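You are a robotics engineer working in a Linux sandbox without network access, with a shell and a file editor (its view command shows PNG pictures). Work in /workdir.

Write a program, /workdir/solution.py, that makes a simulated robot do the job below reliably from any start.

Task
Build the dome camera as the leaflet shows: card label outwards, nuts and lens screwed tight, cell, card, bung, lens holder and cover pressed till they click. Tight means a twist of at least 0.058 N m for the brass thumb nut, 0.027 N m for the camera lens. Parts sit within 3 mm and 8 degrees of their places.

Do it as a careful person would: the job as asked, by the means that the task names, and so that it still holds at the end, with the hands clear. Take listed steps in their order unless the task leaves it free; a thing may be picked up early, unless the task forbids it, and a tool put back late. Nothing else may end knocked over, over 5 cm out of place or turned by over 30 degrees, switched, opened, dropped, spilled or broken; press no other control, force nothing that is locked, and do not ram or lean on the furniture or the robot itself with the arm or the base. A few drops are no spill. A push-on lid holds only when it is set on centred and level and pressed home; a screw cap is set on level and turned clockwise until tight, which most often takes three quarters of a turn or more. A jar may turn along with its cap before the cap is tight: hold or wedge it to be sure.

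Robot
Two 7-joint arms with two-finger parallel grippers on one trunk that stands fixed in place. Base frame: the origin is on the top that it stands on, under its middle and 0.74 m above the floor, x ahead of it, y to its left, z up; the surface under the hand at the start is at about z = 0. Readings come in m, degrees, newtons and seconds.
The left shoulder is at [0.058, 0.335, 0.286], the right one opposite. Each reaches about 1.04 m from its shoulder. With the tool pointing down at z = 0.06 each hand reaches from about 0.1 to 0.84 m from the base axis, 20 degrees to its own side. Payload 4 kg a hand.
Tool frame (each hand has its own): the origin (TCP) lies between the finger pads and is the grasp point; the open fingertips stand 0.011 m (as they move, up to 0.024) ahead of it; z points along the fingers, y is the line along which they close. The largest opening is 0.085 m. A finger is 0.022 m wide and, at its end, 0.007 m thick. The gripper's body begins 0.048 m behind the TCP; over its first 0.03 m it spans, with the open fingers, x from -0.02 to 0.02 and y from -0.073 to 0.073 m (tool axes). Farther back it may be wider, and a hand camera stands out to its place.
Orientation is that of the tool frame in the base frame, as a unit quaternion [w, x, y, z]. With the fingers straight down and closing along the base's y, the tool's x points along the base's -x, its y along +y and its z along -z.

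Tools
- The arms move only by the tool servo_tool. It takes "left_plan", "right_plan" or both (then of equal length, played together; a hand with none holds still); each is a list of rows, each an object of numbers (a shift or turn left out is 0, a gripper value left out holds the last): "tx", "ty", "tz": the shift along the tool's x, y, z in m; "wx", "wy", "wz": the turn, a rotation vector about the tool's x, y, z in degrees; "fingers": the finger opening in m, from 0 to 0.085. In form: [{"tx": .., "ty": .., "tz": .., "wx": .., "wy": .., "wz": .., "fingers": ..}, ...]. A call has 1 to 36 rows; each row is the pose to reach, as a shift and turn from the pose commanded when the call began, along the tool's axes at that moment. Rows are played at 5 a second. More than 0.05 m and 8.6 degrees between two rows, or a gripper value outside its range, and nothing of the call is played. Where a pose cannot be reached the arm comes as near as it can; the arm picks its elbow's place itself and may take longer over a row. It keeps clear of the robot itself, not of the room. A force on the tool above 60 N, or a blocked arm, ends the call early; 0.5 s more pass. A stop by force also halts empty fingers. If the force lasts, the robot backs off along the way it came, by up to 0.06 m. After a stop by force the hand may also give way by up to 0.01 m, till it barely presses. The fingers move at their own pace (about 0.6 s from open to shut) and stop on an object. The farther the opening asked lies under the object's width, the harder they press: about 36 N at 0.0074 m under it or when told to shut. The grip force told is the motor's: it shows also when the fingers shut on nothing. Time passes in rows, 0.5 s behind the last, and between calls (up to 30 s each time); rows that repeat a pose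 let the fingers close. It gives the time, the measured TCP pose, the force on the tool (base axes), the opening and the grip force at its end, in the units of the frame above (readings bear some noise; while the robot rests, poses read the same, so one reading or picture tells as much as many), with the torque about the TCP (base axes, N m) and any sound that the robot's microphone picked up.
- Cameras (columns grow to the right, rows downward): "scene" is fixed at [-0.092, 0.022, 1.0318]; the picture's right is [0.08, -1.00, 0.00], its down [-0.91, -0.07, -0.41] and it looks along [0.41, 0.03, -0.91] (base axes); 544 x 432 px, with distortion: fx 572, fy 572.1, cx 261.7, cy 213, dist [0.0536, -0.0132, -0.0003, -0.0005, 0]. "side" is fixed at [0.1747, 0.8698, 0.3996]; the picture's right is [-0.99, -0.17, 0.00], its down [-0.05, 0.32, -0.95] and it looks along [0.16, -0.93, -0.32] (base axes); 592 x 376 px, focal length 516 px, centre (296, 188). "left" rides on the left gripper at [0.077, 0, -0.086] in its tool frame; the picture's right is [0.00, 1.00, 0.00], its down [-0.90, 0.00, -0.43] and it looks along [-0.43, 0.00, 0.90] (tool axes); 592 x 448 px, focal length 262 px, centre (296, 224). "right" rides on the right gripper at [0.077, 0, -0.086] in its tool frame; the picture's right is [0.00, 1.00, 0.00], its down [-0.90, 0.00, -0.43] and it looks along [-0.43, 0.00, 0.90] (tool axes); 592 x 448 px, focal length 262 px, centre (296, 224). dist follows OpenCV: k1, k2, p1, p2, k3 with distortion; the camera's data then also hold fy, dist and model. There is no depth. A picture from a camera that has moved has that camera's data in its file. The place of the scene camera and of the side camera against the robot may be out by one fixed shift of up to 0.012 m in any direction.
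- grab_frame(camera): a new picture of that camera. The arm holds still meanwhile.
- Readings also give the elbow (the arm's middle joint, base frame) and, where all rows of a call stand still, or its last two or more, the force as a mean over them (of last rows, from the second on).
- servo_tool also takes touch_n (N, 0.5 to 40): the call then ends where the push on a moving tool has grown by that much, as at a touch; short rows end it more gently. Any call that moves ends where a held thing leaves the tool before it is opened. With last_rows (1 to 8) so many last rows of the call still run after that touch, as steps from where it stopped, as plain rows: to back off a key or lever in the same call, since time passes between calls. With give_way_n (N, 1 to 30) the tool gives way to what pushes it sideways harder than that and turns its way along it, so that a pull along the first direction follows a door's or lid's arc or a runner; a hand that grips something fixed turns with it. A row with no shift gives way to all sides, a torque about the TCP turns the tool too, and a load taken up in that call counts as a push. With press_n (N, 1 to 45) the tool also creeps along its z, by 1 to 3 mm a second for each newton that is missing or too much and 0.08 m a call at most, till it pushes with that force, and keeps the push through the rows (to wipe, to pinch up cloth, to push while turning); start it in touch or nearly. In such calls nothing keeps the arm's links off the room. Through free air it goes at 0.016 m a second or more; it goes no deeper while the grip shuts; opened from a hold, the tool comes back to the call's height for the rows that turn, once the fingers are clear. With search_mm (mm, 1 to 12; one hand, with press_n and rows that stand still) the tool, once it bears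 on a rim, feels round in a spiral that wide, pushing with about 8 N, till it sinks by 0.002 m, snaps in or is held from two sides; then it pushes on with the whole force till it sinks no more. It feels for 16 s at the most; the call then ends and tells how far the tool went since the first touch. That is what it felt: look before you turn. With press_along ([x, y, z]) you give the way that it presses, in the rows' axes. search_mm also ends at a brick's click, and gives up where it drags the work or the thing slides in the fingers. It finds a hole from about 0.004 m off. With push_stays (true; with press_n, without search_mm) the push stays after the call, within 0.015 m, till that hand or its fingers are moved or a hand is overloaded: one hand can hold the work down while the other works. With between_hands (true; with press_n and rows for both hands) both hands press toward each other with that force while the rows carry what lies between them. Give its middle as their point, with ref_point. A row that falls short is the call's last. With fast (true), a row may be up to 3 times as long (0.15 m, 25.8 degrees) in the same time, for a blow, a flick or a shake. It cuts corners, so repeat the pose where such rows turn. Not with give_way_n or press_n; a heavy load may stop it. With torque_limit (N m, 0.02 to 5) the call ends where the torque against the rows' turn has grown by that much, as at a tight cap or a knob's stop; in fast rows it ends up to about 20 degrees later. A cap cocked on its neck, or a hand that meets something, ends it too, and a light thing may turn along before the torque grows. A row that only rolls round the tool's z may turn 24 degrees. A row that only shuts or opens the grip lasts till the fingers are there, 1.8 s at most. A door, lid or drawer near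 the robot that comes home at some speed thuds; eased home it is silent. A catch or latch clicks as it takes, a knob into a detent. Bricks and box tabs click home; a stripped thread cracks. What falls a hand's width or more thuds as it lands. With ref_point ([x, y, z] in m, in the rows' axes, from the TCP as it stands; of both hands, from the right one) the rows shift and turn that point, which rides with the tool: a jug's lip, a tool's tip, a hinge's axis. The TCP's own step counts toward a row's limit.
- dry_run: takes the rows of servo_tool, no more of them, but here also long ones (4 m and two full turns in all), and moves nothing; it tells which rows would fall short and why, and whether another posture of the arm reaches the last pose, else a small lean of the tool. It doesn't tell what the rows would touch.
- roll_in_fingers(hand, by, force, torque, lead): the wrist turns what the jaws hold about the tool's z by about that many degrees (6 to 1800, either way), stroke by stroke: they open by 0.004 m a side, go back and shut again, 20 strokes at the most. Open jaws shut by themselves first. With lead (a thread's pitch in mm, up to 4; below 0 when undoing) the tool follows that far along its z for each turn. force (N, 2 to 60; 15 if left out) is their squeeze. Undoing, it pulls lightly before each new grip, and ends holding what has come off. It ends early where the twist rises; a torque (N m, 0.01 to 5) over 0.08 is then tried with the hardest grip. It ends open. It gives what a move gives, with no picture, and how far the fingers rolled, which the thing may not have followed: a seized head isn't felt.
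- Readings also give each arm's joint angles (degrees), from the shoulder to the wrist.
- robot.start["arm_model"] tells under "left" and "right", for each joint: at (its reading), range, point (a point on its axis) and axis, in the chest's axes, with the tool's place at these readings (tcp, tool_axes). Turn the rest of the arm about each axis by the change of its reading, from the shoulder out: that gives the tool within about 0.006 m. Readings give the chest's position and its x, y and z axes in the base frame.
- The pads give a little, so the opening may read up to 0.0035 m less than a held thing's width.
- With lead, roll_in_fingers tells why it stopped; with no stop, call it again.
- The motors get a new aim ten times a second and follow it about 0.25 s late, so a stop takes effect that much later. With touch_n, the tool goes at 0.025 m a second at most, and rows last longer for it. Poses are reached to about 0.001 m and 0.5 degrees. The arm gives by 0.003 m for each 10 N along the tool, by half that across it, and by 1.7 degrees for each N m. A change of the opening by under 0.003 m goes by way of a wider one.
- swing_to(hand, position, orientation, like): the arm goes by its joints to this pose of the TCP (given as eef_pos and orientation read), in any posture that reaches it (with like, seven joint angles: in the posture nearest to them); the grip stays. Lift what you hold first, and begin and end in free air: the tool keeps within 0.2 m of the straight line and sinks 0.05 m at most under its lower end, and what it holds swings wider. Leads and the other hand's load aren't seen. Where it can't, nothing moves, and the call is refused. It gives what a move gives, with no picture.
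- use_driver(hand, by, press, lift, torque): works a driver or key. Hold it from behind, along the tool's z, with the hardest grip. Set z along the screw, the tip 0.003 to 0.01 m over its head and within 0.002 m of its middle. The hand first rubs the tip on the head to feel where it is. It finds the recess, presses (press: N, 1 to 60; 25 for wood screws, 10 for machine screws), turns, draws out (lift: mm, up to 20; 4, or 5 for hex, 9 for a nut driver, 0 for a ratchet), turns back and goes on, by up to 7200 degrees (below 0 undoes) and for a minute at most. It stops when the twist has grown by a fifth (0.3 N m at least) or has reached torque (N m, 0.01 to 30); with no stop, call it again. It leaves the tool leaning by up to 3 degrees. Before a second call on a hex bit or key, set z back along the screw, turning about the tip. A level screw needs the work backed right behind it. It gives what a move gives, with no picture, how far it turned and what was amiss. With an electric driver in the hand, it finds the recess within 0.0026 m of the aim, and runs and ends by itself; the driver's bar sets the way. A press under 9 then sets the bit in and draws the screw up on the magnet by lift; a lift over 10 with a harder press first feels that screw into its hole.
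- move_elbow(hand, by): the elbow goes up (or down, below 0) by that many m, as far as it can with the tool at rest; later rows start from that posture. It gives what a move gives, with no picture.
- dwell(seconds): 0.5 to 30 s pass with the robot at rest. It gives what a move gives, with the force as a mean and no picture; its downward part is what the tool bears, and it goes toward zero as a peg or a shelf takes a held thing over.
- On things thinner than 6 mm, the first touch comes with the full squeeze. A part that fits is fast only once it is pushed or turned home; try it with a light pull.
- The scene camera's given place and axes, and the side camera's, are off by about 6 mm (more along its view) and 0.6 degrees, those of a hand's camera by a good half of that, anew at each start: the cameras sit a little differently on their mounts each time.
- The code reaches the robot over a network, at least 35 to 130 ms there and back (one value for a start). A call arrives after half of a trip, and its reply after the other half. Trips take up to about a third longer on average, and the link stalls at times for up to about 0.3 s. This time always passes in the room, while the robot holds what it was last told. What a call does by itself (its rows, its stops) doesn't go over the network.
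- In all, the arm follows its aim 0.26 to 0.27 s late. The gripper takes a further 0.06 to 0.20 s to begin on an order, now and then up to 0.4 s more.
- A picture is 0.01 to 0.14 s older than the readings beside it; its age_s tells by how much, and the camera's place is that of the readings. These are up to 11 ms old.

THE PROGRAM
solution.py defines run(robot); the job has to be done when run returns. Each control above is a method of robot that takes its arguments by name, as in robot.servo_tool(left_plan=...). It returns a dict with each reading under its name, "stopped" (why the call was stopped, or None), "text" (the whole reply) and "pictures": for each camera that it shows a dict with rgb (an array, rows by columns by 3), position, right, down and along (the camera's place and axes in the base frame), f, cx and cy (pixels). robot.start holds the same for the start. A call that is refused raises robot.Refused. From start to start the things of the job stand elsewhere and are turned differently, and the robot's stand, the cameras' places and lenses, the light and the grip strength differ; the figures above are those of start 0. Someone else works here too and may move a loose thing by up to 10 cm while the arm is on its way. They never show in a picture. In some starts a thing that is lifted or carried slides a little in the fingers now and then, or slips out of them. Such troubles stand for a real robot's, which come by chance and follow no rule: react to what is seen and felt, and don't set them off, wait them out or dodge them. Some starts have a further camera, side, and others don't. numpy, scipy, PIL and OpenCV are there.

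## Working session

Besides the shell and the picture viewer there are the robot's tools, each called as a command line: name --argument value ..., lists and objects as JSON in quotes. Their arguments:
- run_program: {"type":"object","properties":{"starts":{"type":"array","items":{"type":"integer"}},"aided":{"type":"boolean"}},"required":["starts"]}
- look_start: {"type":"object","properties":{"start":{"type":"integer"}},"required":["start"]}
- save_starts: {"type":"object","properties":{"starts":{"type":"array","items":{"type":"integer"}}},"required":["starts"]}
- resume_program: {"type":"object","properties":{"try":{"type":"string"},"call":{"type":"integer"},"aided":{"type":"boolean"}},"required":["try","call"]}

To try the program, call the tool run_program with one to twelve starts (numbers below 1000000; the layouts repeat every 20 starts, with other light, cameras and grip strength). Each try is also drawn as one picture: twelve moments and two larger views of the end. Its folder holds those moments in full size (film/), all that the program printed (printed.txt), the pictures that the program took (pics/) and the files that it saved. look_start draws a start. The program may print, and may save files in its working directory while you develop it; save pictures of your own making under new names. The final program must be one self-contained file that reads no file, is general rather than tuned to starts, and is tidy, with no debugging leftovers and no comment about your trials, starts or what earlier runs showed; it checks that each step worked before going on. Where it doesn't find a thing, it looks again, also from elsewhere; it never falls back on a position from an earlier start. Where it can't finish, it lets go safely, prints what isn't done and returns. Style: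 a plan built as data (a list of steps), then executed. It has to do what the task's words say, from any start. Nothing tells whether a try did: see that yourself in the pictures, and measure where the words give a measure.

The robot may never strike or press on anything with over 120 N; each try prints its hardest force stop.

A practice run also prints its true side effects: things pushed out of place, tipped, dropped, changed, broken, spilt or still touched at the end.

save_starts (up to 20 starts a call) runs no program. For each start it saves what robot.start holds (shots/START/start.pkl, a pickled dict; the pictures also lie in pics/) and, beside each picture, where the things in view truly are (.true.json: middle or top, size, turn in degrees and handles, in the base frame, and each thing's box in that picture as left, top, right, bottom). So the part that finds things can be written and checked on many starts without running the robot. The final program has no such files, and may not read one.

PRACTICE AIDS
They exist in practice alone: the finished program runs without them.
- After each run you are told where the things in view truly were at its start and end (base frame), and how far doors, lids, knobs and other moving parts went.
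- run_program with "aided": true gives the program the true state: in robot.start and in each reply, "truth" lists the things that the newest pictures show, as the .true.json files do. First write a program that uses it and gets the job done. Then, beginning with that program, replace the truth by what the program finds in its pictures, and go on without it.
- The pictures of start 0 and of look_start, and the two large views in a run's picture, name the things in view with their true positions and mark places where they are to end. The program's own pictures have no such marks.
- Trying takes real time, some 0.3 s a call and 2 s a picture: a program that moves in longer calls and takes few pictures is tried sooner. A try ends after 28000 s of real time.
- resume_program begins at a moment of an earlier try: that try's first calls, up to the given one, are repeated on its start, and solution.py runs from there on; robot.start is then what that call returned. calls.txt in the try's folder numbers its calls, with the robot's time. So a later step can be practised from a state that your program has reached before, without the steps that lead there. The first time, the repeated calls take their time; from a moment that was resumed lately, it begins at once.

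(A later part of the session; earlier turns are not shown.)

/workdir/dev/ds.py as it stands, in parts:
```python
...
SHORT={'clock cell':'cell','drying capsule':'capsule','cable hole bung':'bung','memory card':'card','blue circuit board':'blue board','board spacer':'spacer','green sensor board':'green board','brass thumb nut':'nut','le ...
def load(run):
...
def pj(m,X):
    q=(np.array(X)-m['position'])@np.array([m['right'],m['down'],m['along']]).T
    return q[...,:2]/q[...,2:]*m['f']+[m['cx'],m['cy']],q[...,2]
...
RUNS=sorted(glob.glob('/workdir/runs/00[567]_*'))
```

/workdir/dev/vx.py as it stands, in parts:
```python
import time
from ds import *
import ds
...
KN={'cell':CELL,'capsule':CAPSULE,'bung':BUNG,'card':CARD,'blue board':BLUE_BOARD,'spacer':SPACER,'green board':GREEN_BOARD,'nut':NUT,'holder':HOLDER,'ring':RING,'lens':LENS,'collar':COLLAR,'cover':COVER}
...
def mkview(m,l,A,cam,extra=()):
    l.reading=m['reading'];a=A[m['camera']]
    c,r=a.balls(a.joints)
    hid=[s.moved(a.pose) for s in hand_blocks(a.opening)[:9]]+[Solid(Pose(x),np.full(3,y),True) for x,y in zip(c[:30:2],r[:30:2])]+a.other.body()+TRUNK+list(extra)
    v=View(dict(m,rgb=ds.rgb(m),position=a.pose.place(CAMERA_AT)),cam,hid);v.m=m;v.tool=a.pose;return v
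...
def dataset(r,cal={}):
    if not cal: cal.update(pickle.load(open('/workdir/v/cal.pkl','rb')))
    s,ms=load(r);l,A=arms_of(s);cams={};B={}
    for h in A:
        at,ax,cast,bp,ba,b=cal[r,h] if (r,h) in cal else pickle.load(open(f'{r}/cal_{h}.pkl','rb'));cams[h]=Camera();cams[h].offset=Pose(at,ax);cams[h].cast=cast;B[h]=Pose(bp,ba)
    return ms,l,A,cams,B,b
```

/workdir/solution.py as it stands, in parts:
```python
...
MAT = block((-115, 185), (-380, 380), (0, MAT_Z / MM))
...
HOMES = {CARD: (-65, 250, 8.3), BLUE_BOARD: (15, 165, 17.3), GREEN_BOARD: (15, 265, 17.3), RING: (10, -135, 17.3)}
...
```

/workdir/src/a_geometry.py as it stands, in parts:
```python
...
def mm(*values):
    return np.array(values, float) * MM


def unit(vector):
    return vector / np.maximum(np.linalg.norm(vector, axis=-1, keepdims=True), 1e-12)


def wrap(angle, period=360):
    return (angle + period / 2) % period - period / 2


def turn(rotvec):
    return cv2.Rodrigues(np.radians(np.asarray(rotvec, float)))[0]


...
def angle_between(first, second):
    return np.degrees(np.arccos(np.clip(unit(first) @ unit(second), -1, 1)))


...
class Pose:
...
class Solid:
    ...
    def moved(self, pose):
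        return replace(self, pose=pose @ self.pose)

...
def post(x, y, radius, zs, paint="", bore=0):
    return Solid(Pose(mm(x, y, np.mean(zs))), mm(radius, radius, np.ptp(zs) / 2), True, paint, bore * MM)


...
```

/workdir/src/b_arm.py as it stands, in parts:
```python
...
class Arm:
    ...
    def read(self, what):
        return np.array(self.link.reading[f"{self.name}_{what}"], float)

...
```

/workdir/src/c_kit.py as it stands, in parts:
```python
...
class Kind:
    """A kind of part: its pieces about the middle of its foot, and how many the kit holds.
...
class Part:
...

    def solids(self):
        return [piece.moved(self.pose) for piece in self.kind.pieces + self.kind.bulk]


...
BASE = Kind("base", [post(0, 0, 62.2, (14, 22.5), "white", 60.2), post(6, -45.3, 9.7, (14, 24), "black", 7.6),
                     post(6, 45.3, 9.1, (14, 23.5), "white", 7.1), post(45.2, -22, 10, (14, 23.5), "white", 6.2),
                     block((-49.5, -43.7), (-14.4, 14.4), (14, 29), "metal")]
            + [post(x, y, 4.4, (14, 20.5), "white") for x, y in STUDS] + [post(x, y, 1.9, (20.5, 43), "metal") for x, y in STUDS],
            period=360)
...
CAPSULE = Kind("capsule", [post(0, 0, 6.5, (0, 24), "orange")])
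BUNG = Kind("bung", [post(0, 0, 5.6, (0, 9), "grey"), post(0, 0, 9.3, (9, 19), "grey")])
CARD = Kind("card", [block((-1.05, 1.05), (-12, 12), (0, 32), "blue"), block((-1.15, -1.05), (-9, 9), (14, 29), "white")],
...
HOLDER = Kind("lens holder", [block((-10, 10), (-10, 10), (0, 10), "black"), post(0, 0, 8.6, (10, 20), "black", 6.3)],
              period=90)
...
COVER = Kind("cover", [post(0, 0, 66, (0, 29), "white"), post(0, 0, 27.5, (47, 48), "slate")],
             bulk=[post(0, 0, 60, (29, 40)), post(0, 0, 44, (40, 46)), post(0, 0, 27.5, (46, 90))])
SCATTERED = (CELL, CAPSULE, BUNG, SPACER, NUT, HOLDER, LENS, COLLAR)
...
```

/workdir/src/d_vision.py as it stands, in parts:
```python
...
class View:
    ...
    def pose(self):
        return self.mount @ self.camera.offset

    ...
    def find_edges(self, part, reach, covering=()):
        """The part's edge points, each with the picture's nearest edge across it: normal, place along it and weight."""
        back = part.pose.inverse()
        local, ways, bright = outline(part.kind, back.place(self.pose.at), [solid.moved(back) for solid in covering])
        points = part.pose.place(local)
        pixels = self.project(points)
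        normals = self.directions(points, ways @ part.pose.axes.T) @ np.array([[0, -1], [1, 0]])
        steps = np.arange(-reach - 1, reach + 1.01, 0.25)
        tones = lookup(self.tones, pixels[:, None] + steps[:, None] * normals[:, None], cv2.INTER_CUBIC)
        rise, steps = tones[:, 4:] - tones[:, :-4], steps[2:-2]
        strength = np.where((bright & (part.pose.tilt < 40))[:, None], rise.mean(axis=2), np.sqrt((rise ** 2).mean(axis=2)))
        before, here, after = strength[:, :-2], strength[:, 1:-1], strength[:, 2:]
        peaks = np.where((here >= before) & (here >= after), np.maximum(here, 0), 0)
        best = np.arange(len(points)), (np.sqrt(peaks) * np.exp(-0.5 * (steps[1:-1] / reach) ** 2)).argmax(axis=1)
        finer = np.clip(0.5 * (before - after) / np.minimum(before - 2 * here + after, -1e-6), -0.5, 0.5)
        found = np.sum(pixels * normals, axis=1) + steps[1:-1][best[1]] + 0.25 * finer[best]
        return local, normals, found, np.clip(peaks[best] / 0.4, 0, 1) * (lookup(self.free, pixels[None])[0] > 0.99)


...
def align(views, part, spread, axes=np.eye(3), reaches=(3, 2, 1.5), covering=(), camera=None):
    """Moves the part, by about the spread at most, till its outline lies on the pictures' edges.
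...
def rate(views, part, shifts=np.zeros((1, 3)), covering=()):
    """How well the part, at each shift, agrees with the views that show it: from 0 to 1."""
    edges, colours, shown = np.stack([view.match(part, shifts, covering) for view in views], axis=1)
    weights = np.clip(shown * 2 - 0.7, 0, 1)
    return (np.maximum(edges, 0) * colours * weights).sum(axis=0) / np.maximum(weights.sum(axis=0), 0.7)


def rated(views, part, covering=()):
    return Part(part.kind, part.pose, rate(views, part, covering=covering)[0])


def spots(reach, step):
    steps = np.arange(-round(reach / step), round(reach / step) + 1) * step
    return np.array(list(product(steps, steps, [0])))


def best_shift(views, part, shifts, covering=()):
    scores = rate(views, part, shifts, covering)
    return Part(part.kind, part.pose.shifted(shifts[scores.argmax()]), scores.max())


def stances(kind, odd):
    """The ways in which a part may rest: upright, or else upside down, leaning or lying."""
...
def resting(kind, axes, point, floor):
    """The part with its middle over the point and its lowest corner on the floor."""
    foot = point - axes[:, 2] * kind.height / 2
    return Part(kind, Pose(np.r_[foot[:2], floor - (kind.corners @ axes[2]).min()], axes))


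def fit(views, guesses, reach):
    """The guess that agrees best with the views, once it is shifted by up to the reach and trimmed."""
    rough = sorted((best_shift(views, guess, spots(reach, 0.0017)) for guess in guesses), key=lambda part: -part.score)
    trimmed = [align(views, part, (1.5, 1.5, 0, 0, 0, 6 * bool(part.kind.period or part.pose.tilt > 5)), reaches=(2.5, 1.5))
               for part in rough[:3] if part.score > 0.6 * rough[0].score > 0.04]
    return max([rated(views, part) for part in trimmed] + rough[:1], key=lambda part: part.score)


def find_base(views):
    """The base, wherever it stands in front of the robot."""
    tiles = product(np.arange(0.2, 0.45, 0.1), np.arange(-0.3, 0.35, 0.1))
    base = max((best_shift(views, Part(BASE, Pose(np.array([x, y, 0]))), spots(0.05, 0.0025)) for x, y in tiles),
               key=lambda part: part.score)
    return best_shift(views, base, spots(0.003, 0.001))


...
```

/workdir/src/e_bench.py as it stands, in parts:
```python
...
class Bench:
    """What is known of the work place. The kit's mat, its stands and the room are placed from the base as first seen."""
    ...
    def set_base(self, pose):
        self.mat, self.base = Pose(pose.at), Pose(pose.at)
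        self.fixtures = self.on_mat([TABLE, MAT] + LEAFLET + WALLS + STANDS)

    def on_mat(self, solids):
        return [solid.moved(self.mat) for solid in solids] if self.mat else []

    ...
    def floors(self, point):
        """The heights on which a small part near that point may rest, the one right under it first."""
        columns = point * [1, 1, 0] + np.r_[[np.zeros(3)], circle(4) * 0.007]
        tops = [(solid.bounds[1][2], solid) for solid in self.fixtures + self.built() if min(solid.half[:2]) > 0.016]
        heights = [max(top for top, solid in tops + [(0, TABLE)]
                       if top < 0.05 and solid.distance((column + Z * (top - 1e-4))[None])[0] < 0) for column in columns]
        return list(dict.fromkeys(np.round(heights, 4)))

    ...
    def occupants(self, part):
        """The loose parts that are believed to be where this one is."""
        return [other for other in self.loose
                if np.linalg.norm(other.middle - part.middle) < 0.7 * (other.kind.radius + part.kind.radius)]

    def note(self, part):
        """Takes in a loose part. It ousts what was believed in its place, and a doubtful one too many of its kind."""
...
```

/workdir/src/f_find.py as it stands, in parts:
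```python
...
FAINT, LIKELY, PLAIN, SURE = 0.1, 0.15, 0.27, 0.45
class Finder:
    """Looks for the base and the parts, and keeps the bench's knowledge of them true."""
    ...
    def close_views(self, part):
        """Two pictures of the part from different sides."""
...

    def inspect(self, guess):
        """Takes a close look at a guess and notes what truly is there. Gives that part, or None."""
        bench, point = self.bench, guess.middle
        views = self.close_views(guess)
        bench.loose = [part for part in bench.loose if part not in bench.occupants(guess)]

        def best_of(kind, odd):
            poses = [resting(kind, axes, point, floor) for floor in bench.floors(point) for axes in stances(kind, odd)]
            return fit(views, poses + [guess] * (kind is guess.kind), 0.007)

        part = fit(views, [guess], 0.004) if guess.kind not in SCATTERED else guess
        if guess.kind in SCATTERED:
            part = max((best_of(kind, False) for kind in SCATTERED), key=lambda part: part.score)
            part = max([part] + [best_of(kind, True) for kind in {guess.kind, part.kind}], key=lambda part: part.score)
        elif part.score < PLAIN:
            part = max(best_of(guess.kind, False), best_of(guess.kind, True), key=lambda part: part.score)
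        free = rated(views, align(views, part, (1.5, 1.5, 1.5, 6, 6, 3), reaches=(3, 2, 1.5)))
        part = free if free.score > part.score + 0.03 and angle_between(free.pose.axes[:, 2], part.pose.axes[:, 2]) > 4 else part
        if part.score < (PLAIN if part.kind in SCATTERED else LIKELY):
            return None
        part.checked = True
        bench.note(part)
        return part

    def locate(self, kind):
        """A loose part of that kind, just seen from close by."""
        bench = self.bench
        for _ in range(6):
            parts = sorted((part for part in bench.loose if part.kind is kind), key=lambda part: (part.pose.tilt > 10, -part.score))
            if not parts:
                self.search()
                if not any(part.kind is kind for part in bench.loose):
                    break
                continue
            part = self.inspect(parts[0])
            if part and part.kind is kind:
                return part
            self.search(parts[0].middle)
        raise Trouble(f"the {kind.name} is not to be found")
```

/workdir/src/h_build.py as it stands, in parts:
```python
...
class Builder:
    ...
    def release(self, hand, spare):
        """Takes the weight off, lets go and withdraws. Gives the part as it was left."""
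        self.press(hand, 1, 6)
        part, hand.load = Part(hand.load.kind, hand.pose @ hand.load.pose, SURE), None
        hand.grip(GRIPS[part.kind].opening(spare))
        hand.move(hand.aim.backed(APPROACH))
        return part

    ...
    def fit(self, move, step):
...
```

View /workdir/v/a.png

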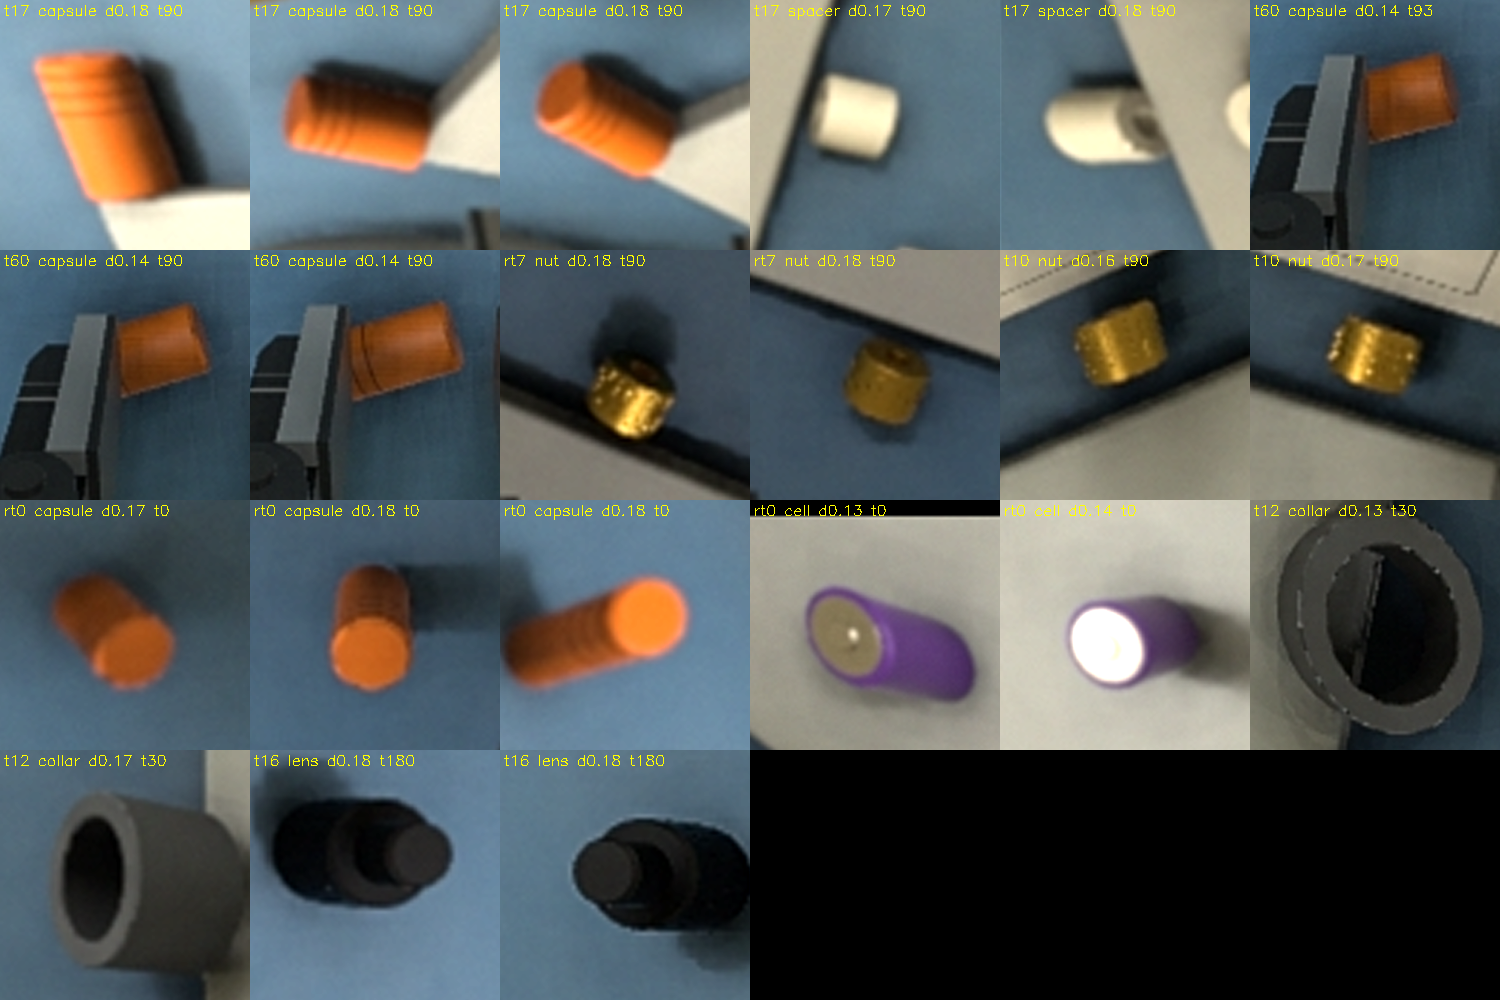

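```bash
cd /workdir; python - <<'EOF'
p='src/c_kit.py'; s=open(p).read()
s=s.replace('''BUNG = Kind(''','''GROOVES = Kind("capsule's grooves", [post(0, 0, 6.55, zs, "orange") for zs in ((14.4, 18.5), (16.9, 21))])
BUNG = Kind(''')
s=s.replace('''    def solids(self):
        return [piece.moved(self.pose)''','''    def reversed(self):
        """The part turned end for end."""
        return replace(self, pose=self.pose @ Pose(Z * self.kind.height, turn(X * 180)))

    def solids(self):
        return [piece.moved(self.pose)''')
open(p,'w').write(s)
p='src/f_find.py'; s=open(p).read()
a=s.index("    def inspect"); b=s.index("    def locate")
s=s[:a]+'''    def identify(self, views, guess):
        """The kind and the stance that fit best to close pictures of a guess."""
        point = guess.middle

        def best_of(kind, odd):
            poses = [resting(kind, axes, point, floor) for floor in self.bench.floors(point) for axes in stances(kind, odd)]
            return fit(views, poses + [guess] * (kind is guess.kind), 0.007)

        if guess.kind in SCATTERED:
            part = best(best_of(kind, False) for kind in SCATTERED)
            part = best([part] + [best_of(kind, True) for kind in {guess.kind, part.kind}])
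        else:
            part = fit(views, [guess], 0.004)
            part = part if part.score > PLAIN else best([best_of(guess.kind, False), best_of(guess.kind, True)])
        free = rated(views, align(views, part, (1.5, 1.5, 1.5, 6, 6, 3), reaches=(3, 2, 1.5)))
        if free.score > part.score + 0.03 and angle_between(free.pose.axes[:, 2], part.pose.axes[:, 2]) > 4:
            part = free
        return self.right_way(views, part, guess) if part.kind in SCATTERED else part

    def right_way(self, views, part, guess):
        """Decides which end is the top. In doubt it is as it was, or up, or away from the mat off which the part fell."""
        offset = part.middle - self.bench.on_mat([MAT])[0].pose.at
        outward = unit(offset - np.clip(offset, -MAT.half, MAT.half)) * [1, 1, 0]
        expected = 2 * guess.pose.axes[:, 2] * guess.checked + Z + 0.5 * outward

        def likelihood(option):
            marks = rate(views, Part(GROOVES, option.pose), covering=option.solids()) if part.kind is CAPSULE else rate(views, option)
            return marks[0] + 0.04 * np.sign(option.pose.axes[:, 2] @ expected)

        return max(part, part.reversed(), key=likelihood)

    def inspect(self, guess):
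        """Takes a close look at a guess and notes what truly is there. Gives that part, or None."""
        bench = self.bench
        part = self.identify(self.close_views(guess), guess)
        bench.loose = [other for other in bench.loose if other not in bench.occupants(guess)]
        if part.score < (PLAIN if part.kind in SCATTERED else LIKELY):
            return None
        part.checked = True
        bench.note(part)
        return part

'''+s[b:]
open(p,'w').write(s)
p='src/d_vision.py'; s=open(p).read()
s=s.replace('''def spots(reach''','''def best(parts):
    return max(parts, key=lambda part: part.score)


def spots(reach''')
s=s.replace("return max([rated(views, part) for part in trimmed] + rough[:1], key=lambda part: part.score)","return best([rated(views, part) for part in trimmed] + rough[:1])")
s=s.replace('''    base = max((best_shift(views, Part(BASE, Pose(np.array([x, y, 0]))), spots(0.05, 0.0025)) for x, y in tiles),
               key=lambda part: part.score)''','''    base = best(best_shift(views, Part(BASE, Pose(np.array([x, y, 0]))), spots(0.05, 0.0025)) for x, y in tiles)''')
s=s.replace('''        best = np.arange(len(points)), (np.sqrt''','''        chosen = np.arange(len(points)), (np.sqrt''').replace("steps[1:-1][best[1]] + 0.25 * finer[best]","steps[1:-1][chosen[1]] + 0.25 * finer[chosen]").replace("peaks[best]","peaks[chosen]")
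open(p,'w').write(s)
p='src/h_build.py'; s=open(p).read()
s=s.replace("hand.pose @ hand.load.pose, SURE), None","hand.pose @ hand.load.pose, SURE, True), None")
open(p,'w').write(s)
s=open('dev/vx.py').read()
s=s.replace("import time\n","import time,os\nos.environ['OMP_NUM_THREADS']=os.environ['OPENBLAS_NUM_THREADS']='1'\n")
open('dev/vx.py','w').write(s)
EOF
cat > dev/t11.py <<'EOF'
from vx import *
cv2.setNumThreads(1)
rng=np.random.default_rng(0)
for r in RUNS[int(sys.argv[1]):10:2]:
    ms,l,A,cams,B,b=dataset(r);bench=Bench();bench.set_base(Pose(b));F=Finder([],bench);T={};out=[];t0=time.time()
    for m in ms:
        for t in m['truth']:
            if SHORT.get(t['name']) in KN: T[t['name'],tuple(np.round(t['centre'],2))]=t
    for t in T.values():
        k=KN[SHORT[t['name']]];c=np.array(t['centre']);cand=[]
        for m in ms:
            u,d=pj(m,c)
            if .1<d<.26+.1*(k is COVER) and 60<u[0]<530 and 60<u[1]<270 and any(np.allclose(q['centre'],c,atol=.003) for q in m['truth']): cand.append((float(d),m['index'],m))
        cand=[x[2] for x in sorted(cand)]
        if not cand: continue
        second=next((m for m in cand if angle_between(m['position']-c,cand[0]['position']-c)>25),None)
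        vs=[mkview(m,l,A,cams[m['camera']]) for m in [cand[0],second] if m]
        g=Part(k,Pose(b+mm(*HOMES[k]))) if k in HOMES else resting(k,np.eye(3),c+rng.normal(0,.001,3),bench.floors(c)[0])
        p=F.identify(vs,g);e=(p.middle-c)*1e3;bad=p.kind is not k or abs(p.pose.tilt-t['tilt'])>6 or np.abs(e).max()>1.6 or p.score<.3 or (k is HOLDER and abs(wrap(p.pose.yaw-t['yaw'],90))>3)
        out.append('%s%d %.2f'%(k.name[-4:],len(vs),p.score)+(' <<%s t%d/%d e%s ax%s>>'%(p.kind.name[-4:],p.pose.tilt,t['tilt'],e.round(1),p.pose.axes[:,2].round(1)) if bad or t['tilt']>5 else ''))
    print(r[-7:],'%.0fs'%(time.time()-t0),', '.join(out),flush=True)
EOF
cd dev; (python t11.py 0 > ../v/p0.txt 2>&1 &); python t11.py 1 > ../v/p1.txt 2>&1; sleep 20; cat ../v/p0.txt ../v/p1.txt | tr -s ' '
```

```text
start13 9s sule2 0.61, oard2 0.43, oard2 0.32, acer2 0.58 <<acer t0/0 e[1.7 1.2 0. ] ax[0. 0. 1.]>>, acer2 0.67 <<acer t25/0 e[-1.9 0.4 2. ] ax[ 0.4 -0.1 0.9]>>, acer2 0.72 <<acer t25/0 e[-1.2 2.4 1.9] ax[ 0.2 -0.4 0.9]>>, ring2 0.61, llar2 0.49, cell2 0.49, card2 0.32, bung2 0.41 <<bung t5/0 e[-0.4 -1.2 -2.3] ax[0. 0.1 1. ]>>, nut1 0.65 <<nut t11/0 e[-0.6 -0. 6.6] ax[-0.1 0.2 1. ]>>, nut2 0.49, nut2 0.57, lder2 0.45, lens2 0.72
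_start0 7s sule1 0.66 <<sule t180/0 e[ 0.7 -0.5 0. ] ax[ 0. -0. -1.]>>, oard2 0.37, oard2 0.33, acer2 0.61 <<acer t25/0 e[-2.2 0.2 1. ] ax[0.4 0. 0.9]>>, acer2 0.65, acer2 0.57, ring2 0.63, llar1 0.62, cell2 0.59, card2 0.39, bung2 0.45, nut2 0.52, nut2 0.37, nut2 0.60, lder1 0.50, lens2 0.46 <<lens t0/0 e[-1.9 0.2 -0.5] ax[0. 0. 1.]>>
start12 10s sule2 0.70, oard2 0.49, oard2 0.27 <<oard t180/0 e[ 1.2 -0.3 -0.2] ax[-0. 0. -1.]>>, acer1 0.65, acer2 0.66, acer2 0.66, ring2 0.65, llar2 0.53 <<llar t25/30 e[ 0.5 0.1 -1.3] ax[-0.4 -0. 0.9]>>, cell2 0.59, card2 0.40, bung1 0.59, nut2 0.62, nut1 0.49, nut1 0.70 <<nut t25/0 e[ 0.2 -1. 2.4] ax[-0.1 0.4 0.9]>>, lder1 0.40, lens2 0.72
start17 11s sule1 0.35 <<sule t90/90 e[-0.1 -0.4 0.5] ax[ 0. 1. -0.]>>, oard2 0.43, oard2 0.28 <<oard t180/0 e[ 1.7 -0.3 -0.2] ax[-0. 0. -1.]>>, acer1 0.64 <<acer t90/90 e[-0.5 0.2 0. ] ax[ 1. 0. -0.]>>, acer2 0.55, acer2 0.63, ring2 0.64, llar2 0.63, cell2 0.60, card2 0.32 <<card t0/0 e[ 0. -1.7 0.3] ax[0. 0. 1.]>>, bung2 0.51, nut2 0.49, nut2 0.41 <<nut t25/0 e[-3.2 -0.4 2.4] ax[0.4 0. 0.9]>>, lder2 0.51, over2 0.61, lens2 0.69
_start3 7s sule2 0.74, oard2 0.40 <<oard t0/0 e[ 1.7 0. -0.2] ax[0. 0. 1.]>>, oard1 0.31, acer1 0.76 <<acer t25/0 e[-0.7 0.4 1.9] ax[ 0.3 -0.2 0.9]>>, acer1 0.74 <<acer t25/0 e[-2. -1. 2.] ax[0.4 0. 0.9]>>, acer1 0.76, ring2 0.51, llar2 0.66, cell2 0.69, card2 0.51, bung2 0.55, nut2 0.56, nut2 0.44, nut2 0.37 <<nut t90/90 e[-1.3 -0. -0.2] ax[ 0.1 -1. -0. ]>>, lder2 0.43, lens2 0.63, over1 0.56
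_start6 13s sule2 0.65, oard2 0.43, oard2 0.33 <<oard t180/0 e[-0.5 -0.3 -0.2] ax[ 0. 0. -1.]>>, acer2 0.47 <<acer t90/90 e[-0.5 -0.3 0. ] ax[ 0.1 -1. -0. ]>>, acer2 0.61, acer2 0.54 <<acer t20/0 e[0.6 1.5 2.7] ax[-0.2 -0.3 0.9]>>, ring2 0.68, llar2 0.50, cell1 0.63, card2 0.39, bung2 0.54 <<bung t25/0 e[-1.8 2.5 0.9] ax[ 0.3 -0.3 0.9]>>, nut2 0.50, nut2 0.70, nut2 0.47 <<nut t90/90 e[-0.1 -0.5 -0.2] ax[ 1. -0. -0.]>>, lder1 0.40 <<lder t90/0 e[0.7 0.7 0. ] ax[0.6 0.8 0. ]>>, lens2 0.62
start10 13s sule2 0.53, oard2 0.36, oard2 0.35 <<oard t180/0 e[ 0.4 -0.9 -0.2] ax[-0. 0. -1.]>>, acer2 0.58 <<acer t25/0 e[-0.2 2.1 2. ] ax[-0. -0.4 0.9]>>, acer2 0.41, acer2 0.49 <<acer t10/0 e[-0.4 0.4 2.8] ax[-0.2 -0.1 1. ]>>, ring2 0.61, llar2 0.44, cell2 0.54, card2 0.30 <<card t0/0 e[-0.1 -1.4 0.3] ax[0. 0. 1.]>>, bung2 0.48 <<bung t25/0 e[-3. 0.4 1. ] ax[0.4 0. 0.9]>>, nut2 0.50 <<nut t90/90 e[ 0.7 -0.1 -0.3] ax[ 1. -0. 0.]>>, nut2 0.58, nut1 0.55, lder2 0.47, lens1 0.47 <<lens t25/0 e[-4.4 -0.7 0.9] ax[0.4 0.2 0.9]>>
start16 4s acer2 0.68, acer2 0.74, ring2 0.65, llar1 0.76, cell2 0.74, nut2 0.68, nut2 0.50, nut1 0.44, lder2 0.45, lens1 0.39 <<lens t180/180 e[-1.6 -1.2 -0.5] ax[-0. -0. -1.]>>
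start19 13s sule2 0.60, oard2 0.39, oard2 0.27 <<oard t180/0 e[ 3.4 1.7 -0.2] ax[-0. 0. -1.]>>, acer2 0.53 <<acer t11/0 e[-0.1 0.6 1.4] ax[-0. -0.2 1. ]>>, acer2 0.65, acer2 0.66, ring2 0.56 <<ring t0/0 e[ 0. -1.7 -0.2] ax[0. 0. 1.]>>, llar2 0.57 <<llar t25/21 e[ 1.3 -0.7 0.7] ax[-0.4 0. 0.9]>>, cell2 0.56, card2 0.41 <<card t0/0 e[ 0. -1.7 0.3] ax[0. 0. 1.]>>, bung1 0.65 <<bung t25/0 e[-0.4 6.7 -7. ] ax[ 0. -0.4 0.9]>>, nut2 0.61, nut2 0.59, nut2 0.64, lder1 0.41, lens2 0.49, acer1 0.80 <<acer t29/0 e[-2.6 -2.4 -5.6] ax[0.5 0.1 0.9]>>, acer2 0.67
_start7 7s sule2 0.67 <<sule t180/0 e[0.4 0.4 0. ] ax[ 0. -0. -1.]>>, oard2 0.39, oard2 0.35, acer2 0.67 <<acer t19/0 e[-0.1 1.5 2.5] ax[ 0.1 -0.3 0.9]>>, acer2 0.61, acer2 0.57, ring2 0.63, llar2 0.57, cell2 0.51, card2 0.40, bung1 0.60 <<bung t25/0 e[-3.1 1.5 0.9] ax[ 0.4 -0.2 0.9]>>, nut2 0.46, nut2 0.45 <<nut t90/90 e[-0.1 -0. -0.3] ax[-0. -1. 0.]>>, nut2 0.36 <<nut t0/0 e[1.6 0.9 0. ] ax[0. 0. 1.]>>, lder2 0.39 <<lder t0/0 e[ 0.5 -0.3 0. ] ax[0. 0. 1.]>>, lens2 0.71
```

```bash
cd /workdir; wc -l src/*.py; ls dev runs
```

```text
  144 src/a_geometry.py
  314 src/b_arm.py
  128 src/c_kit.py
  262 src/d_vision.py
  122 src/e_bench.py
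  237 src/f_find.py
  182 src/g_plan.py
  231 src/h_build.py
 1620 total
dev:
cv0.py
ds.py
e1.py
e2.py
e3.py
e4.py
e5.py
e6.py
f1.py
fake.py
fit0.py
g1.py
g2.py
lib0.py
mont.py
rec.py
t1.py
t10.py
t11.py
t2.py
t3.py
t4.py
t5.py
t6.py
t7.py
t8.py
t9.py
tab.py
vx.py

runs:
002_start0
003_start0
004_start20
005_start13
005_start6
006_start0
006_start10
006_start12
006_start16
006_start17
006_start19
006_start3
006_start7
007_start25
007_start42
007_start5
008_start25
009_start25
010_start20
010_start22
010_start25
010_start40
010_start42
010_start45
010_start60
010_start62
```

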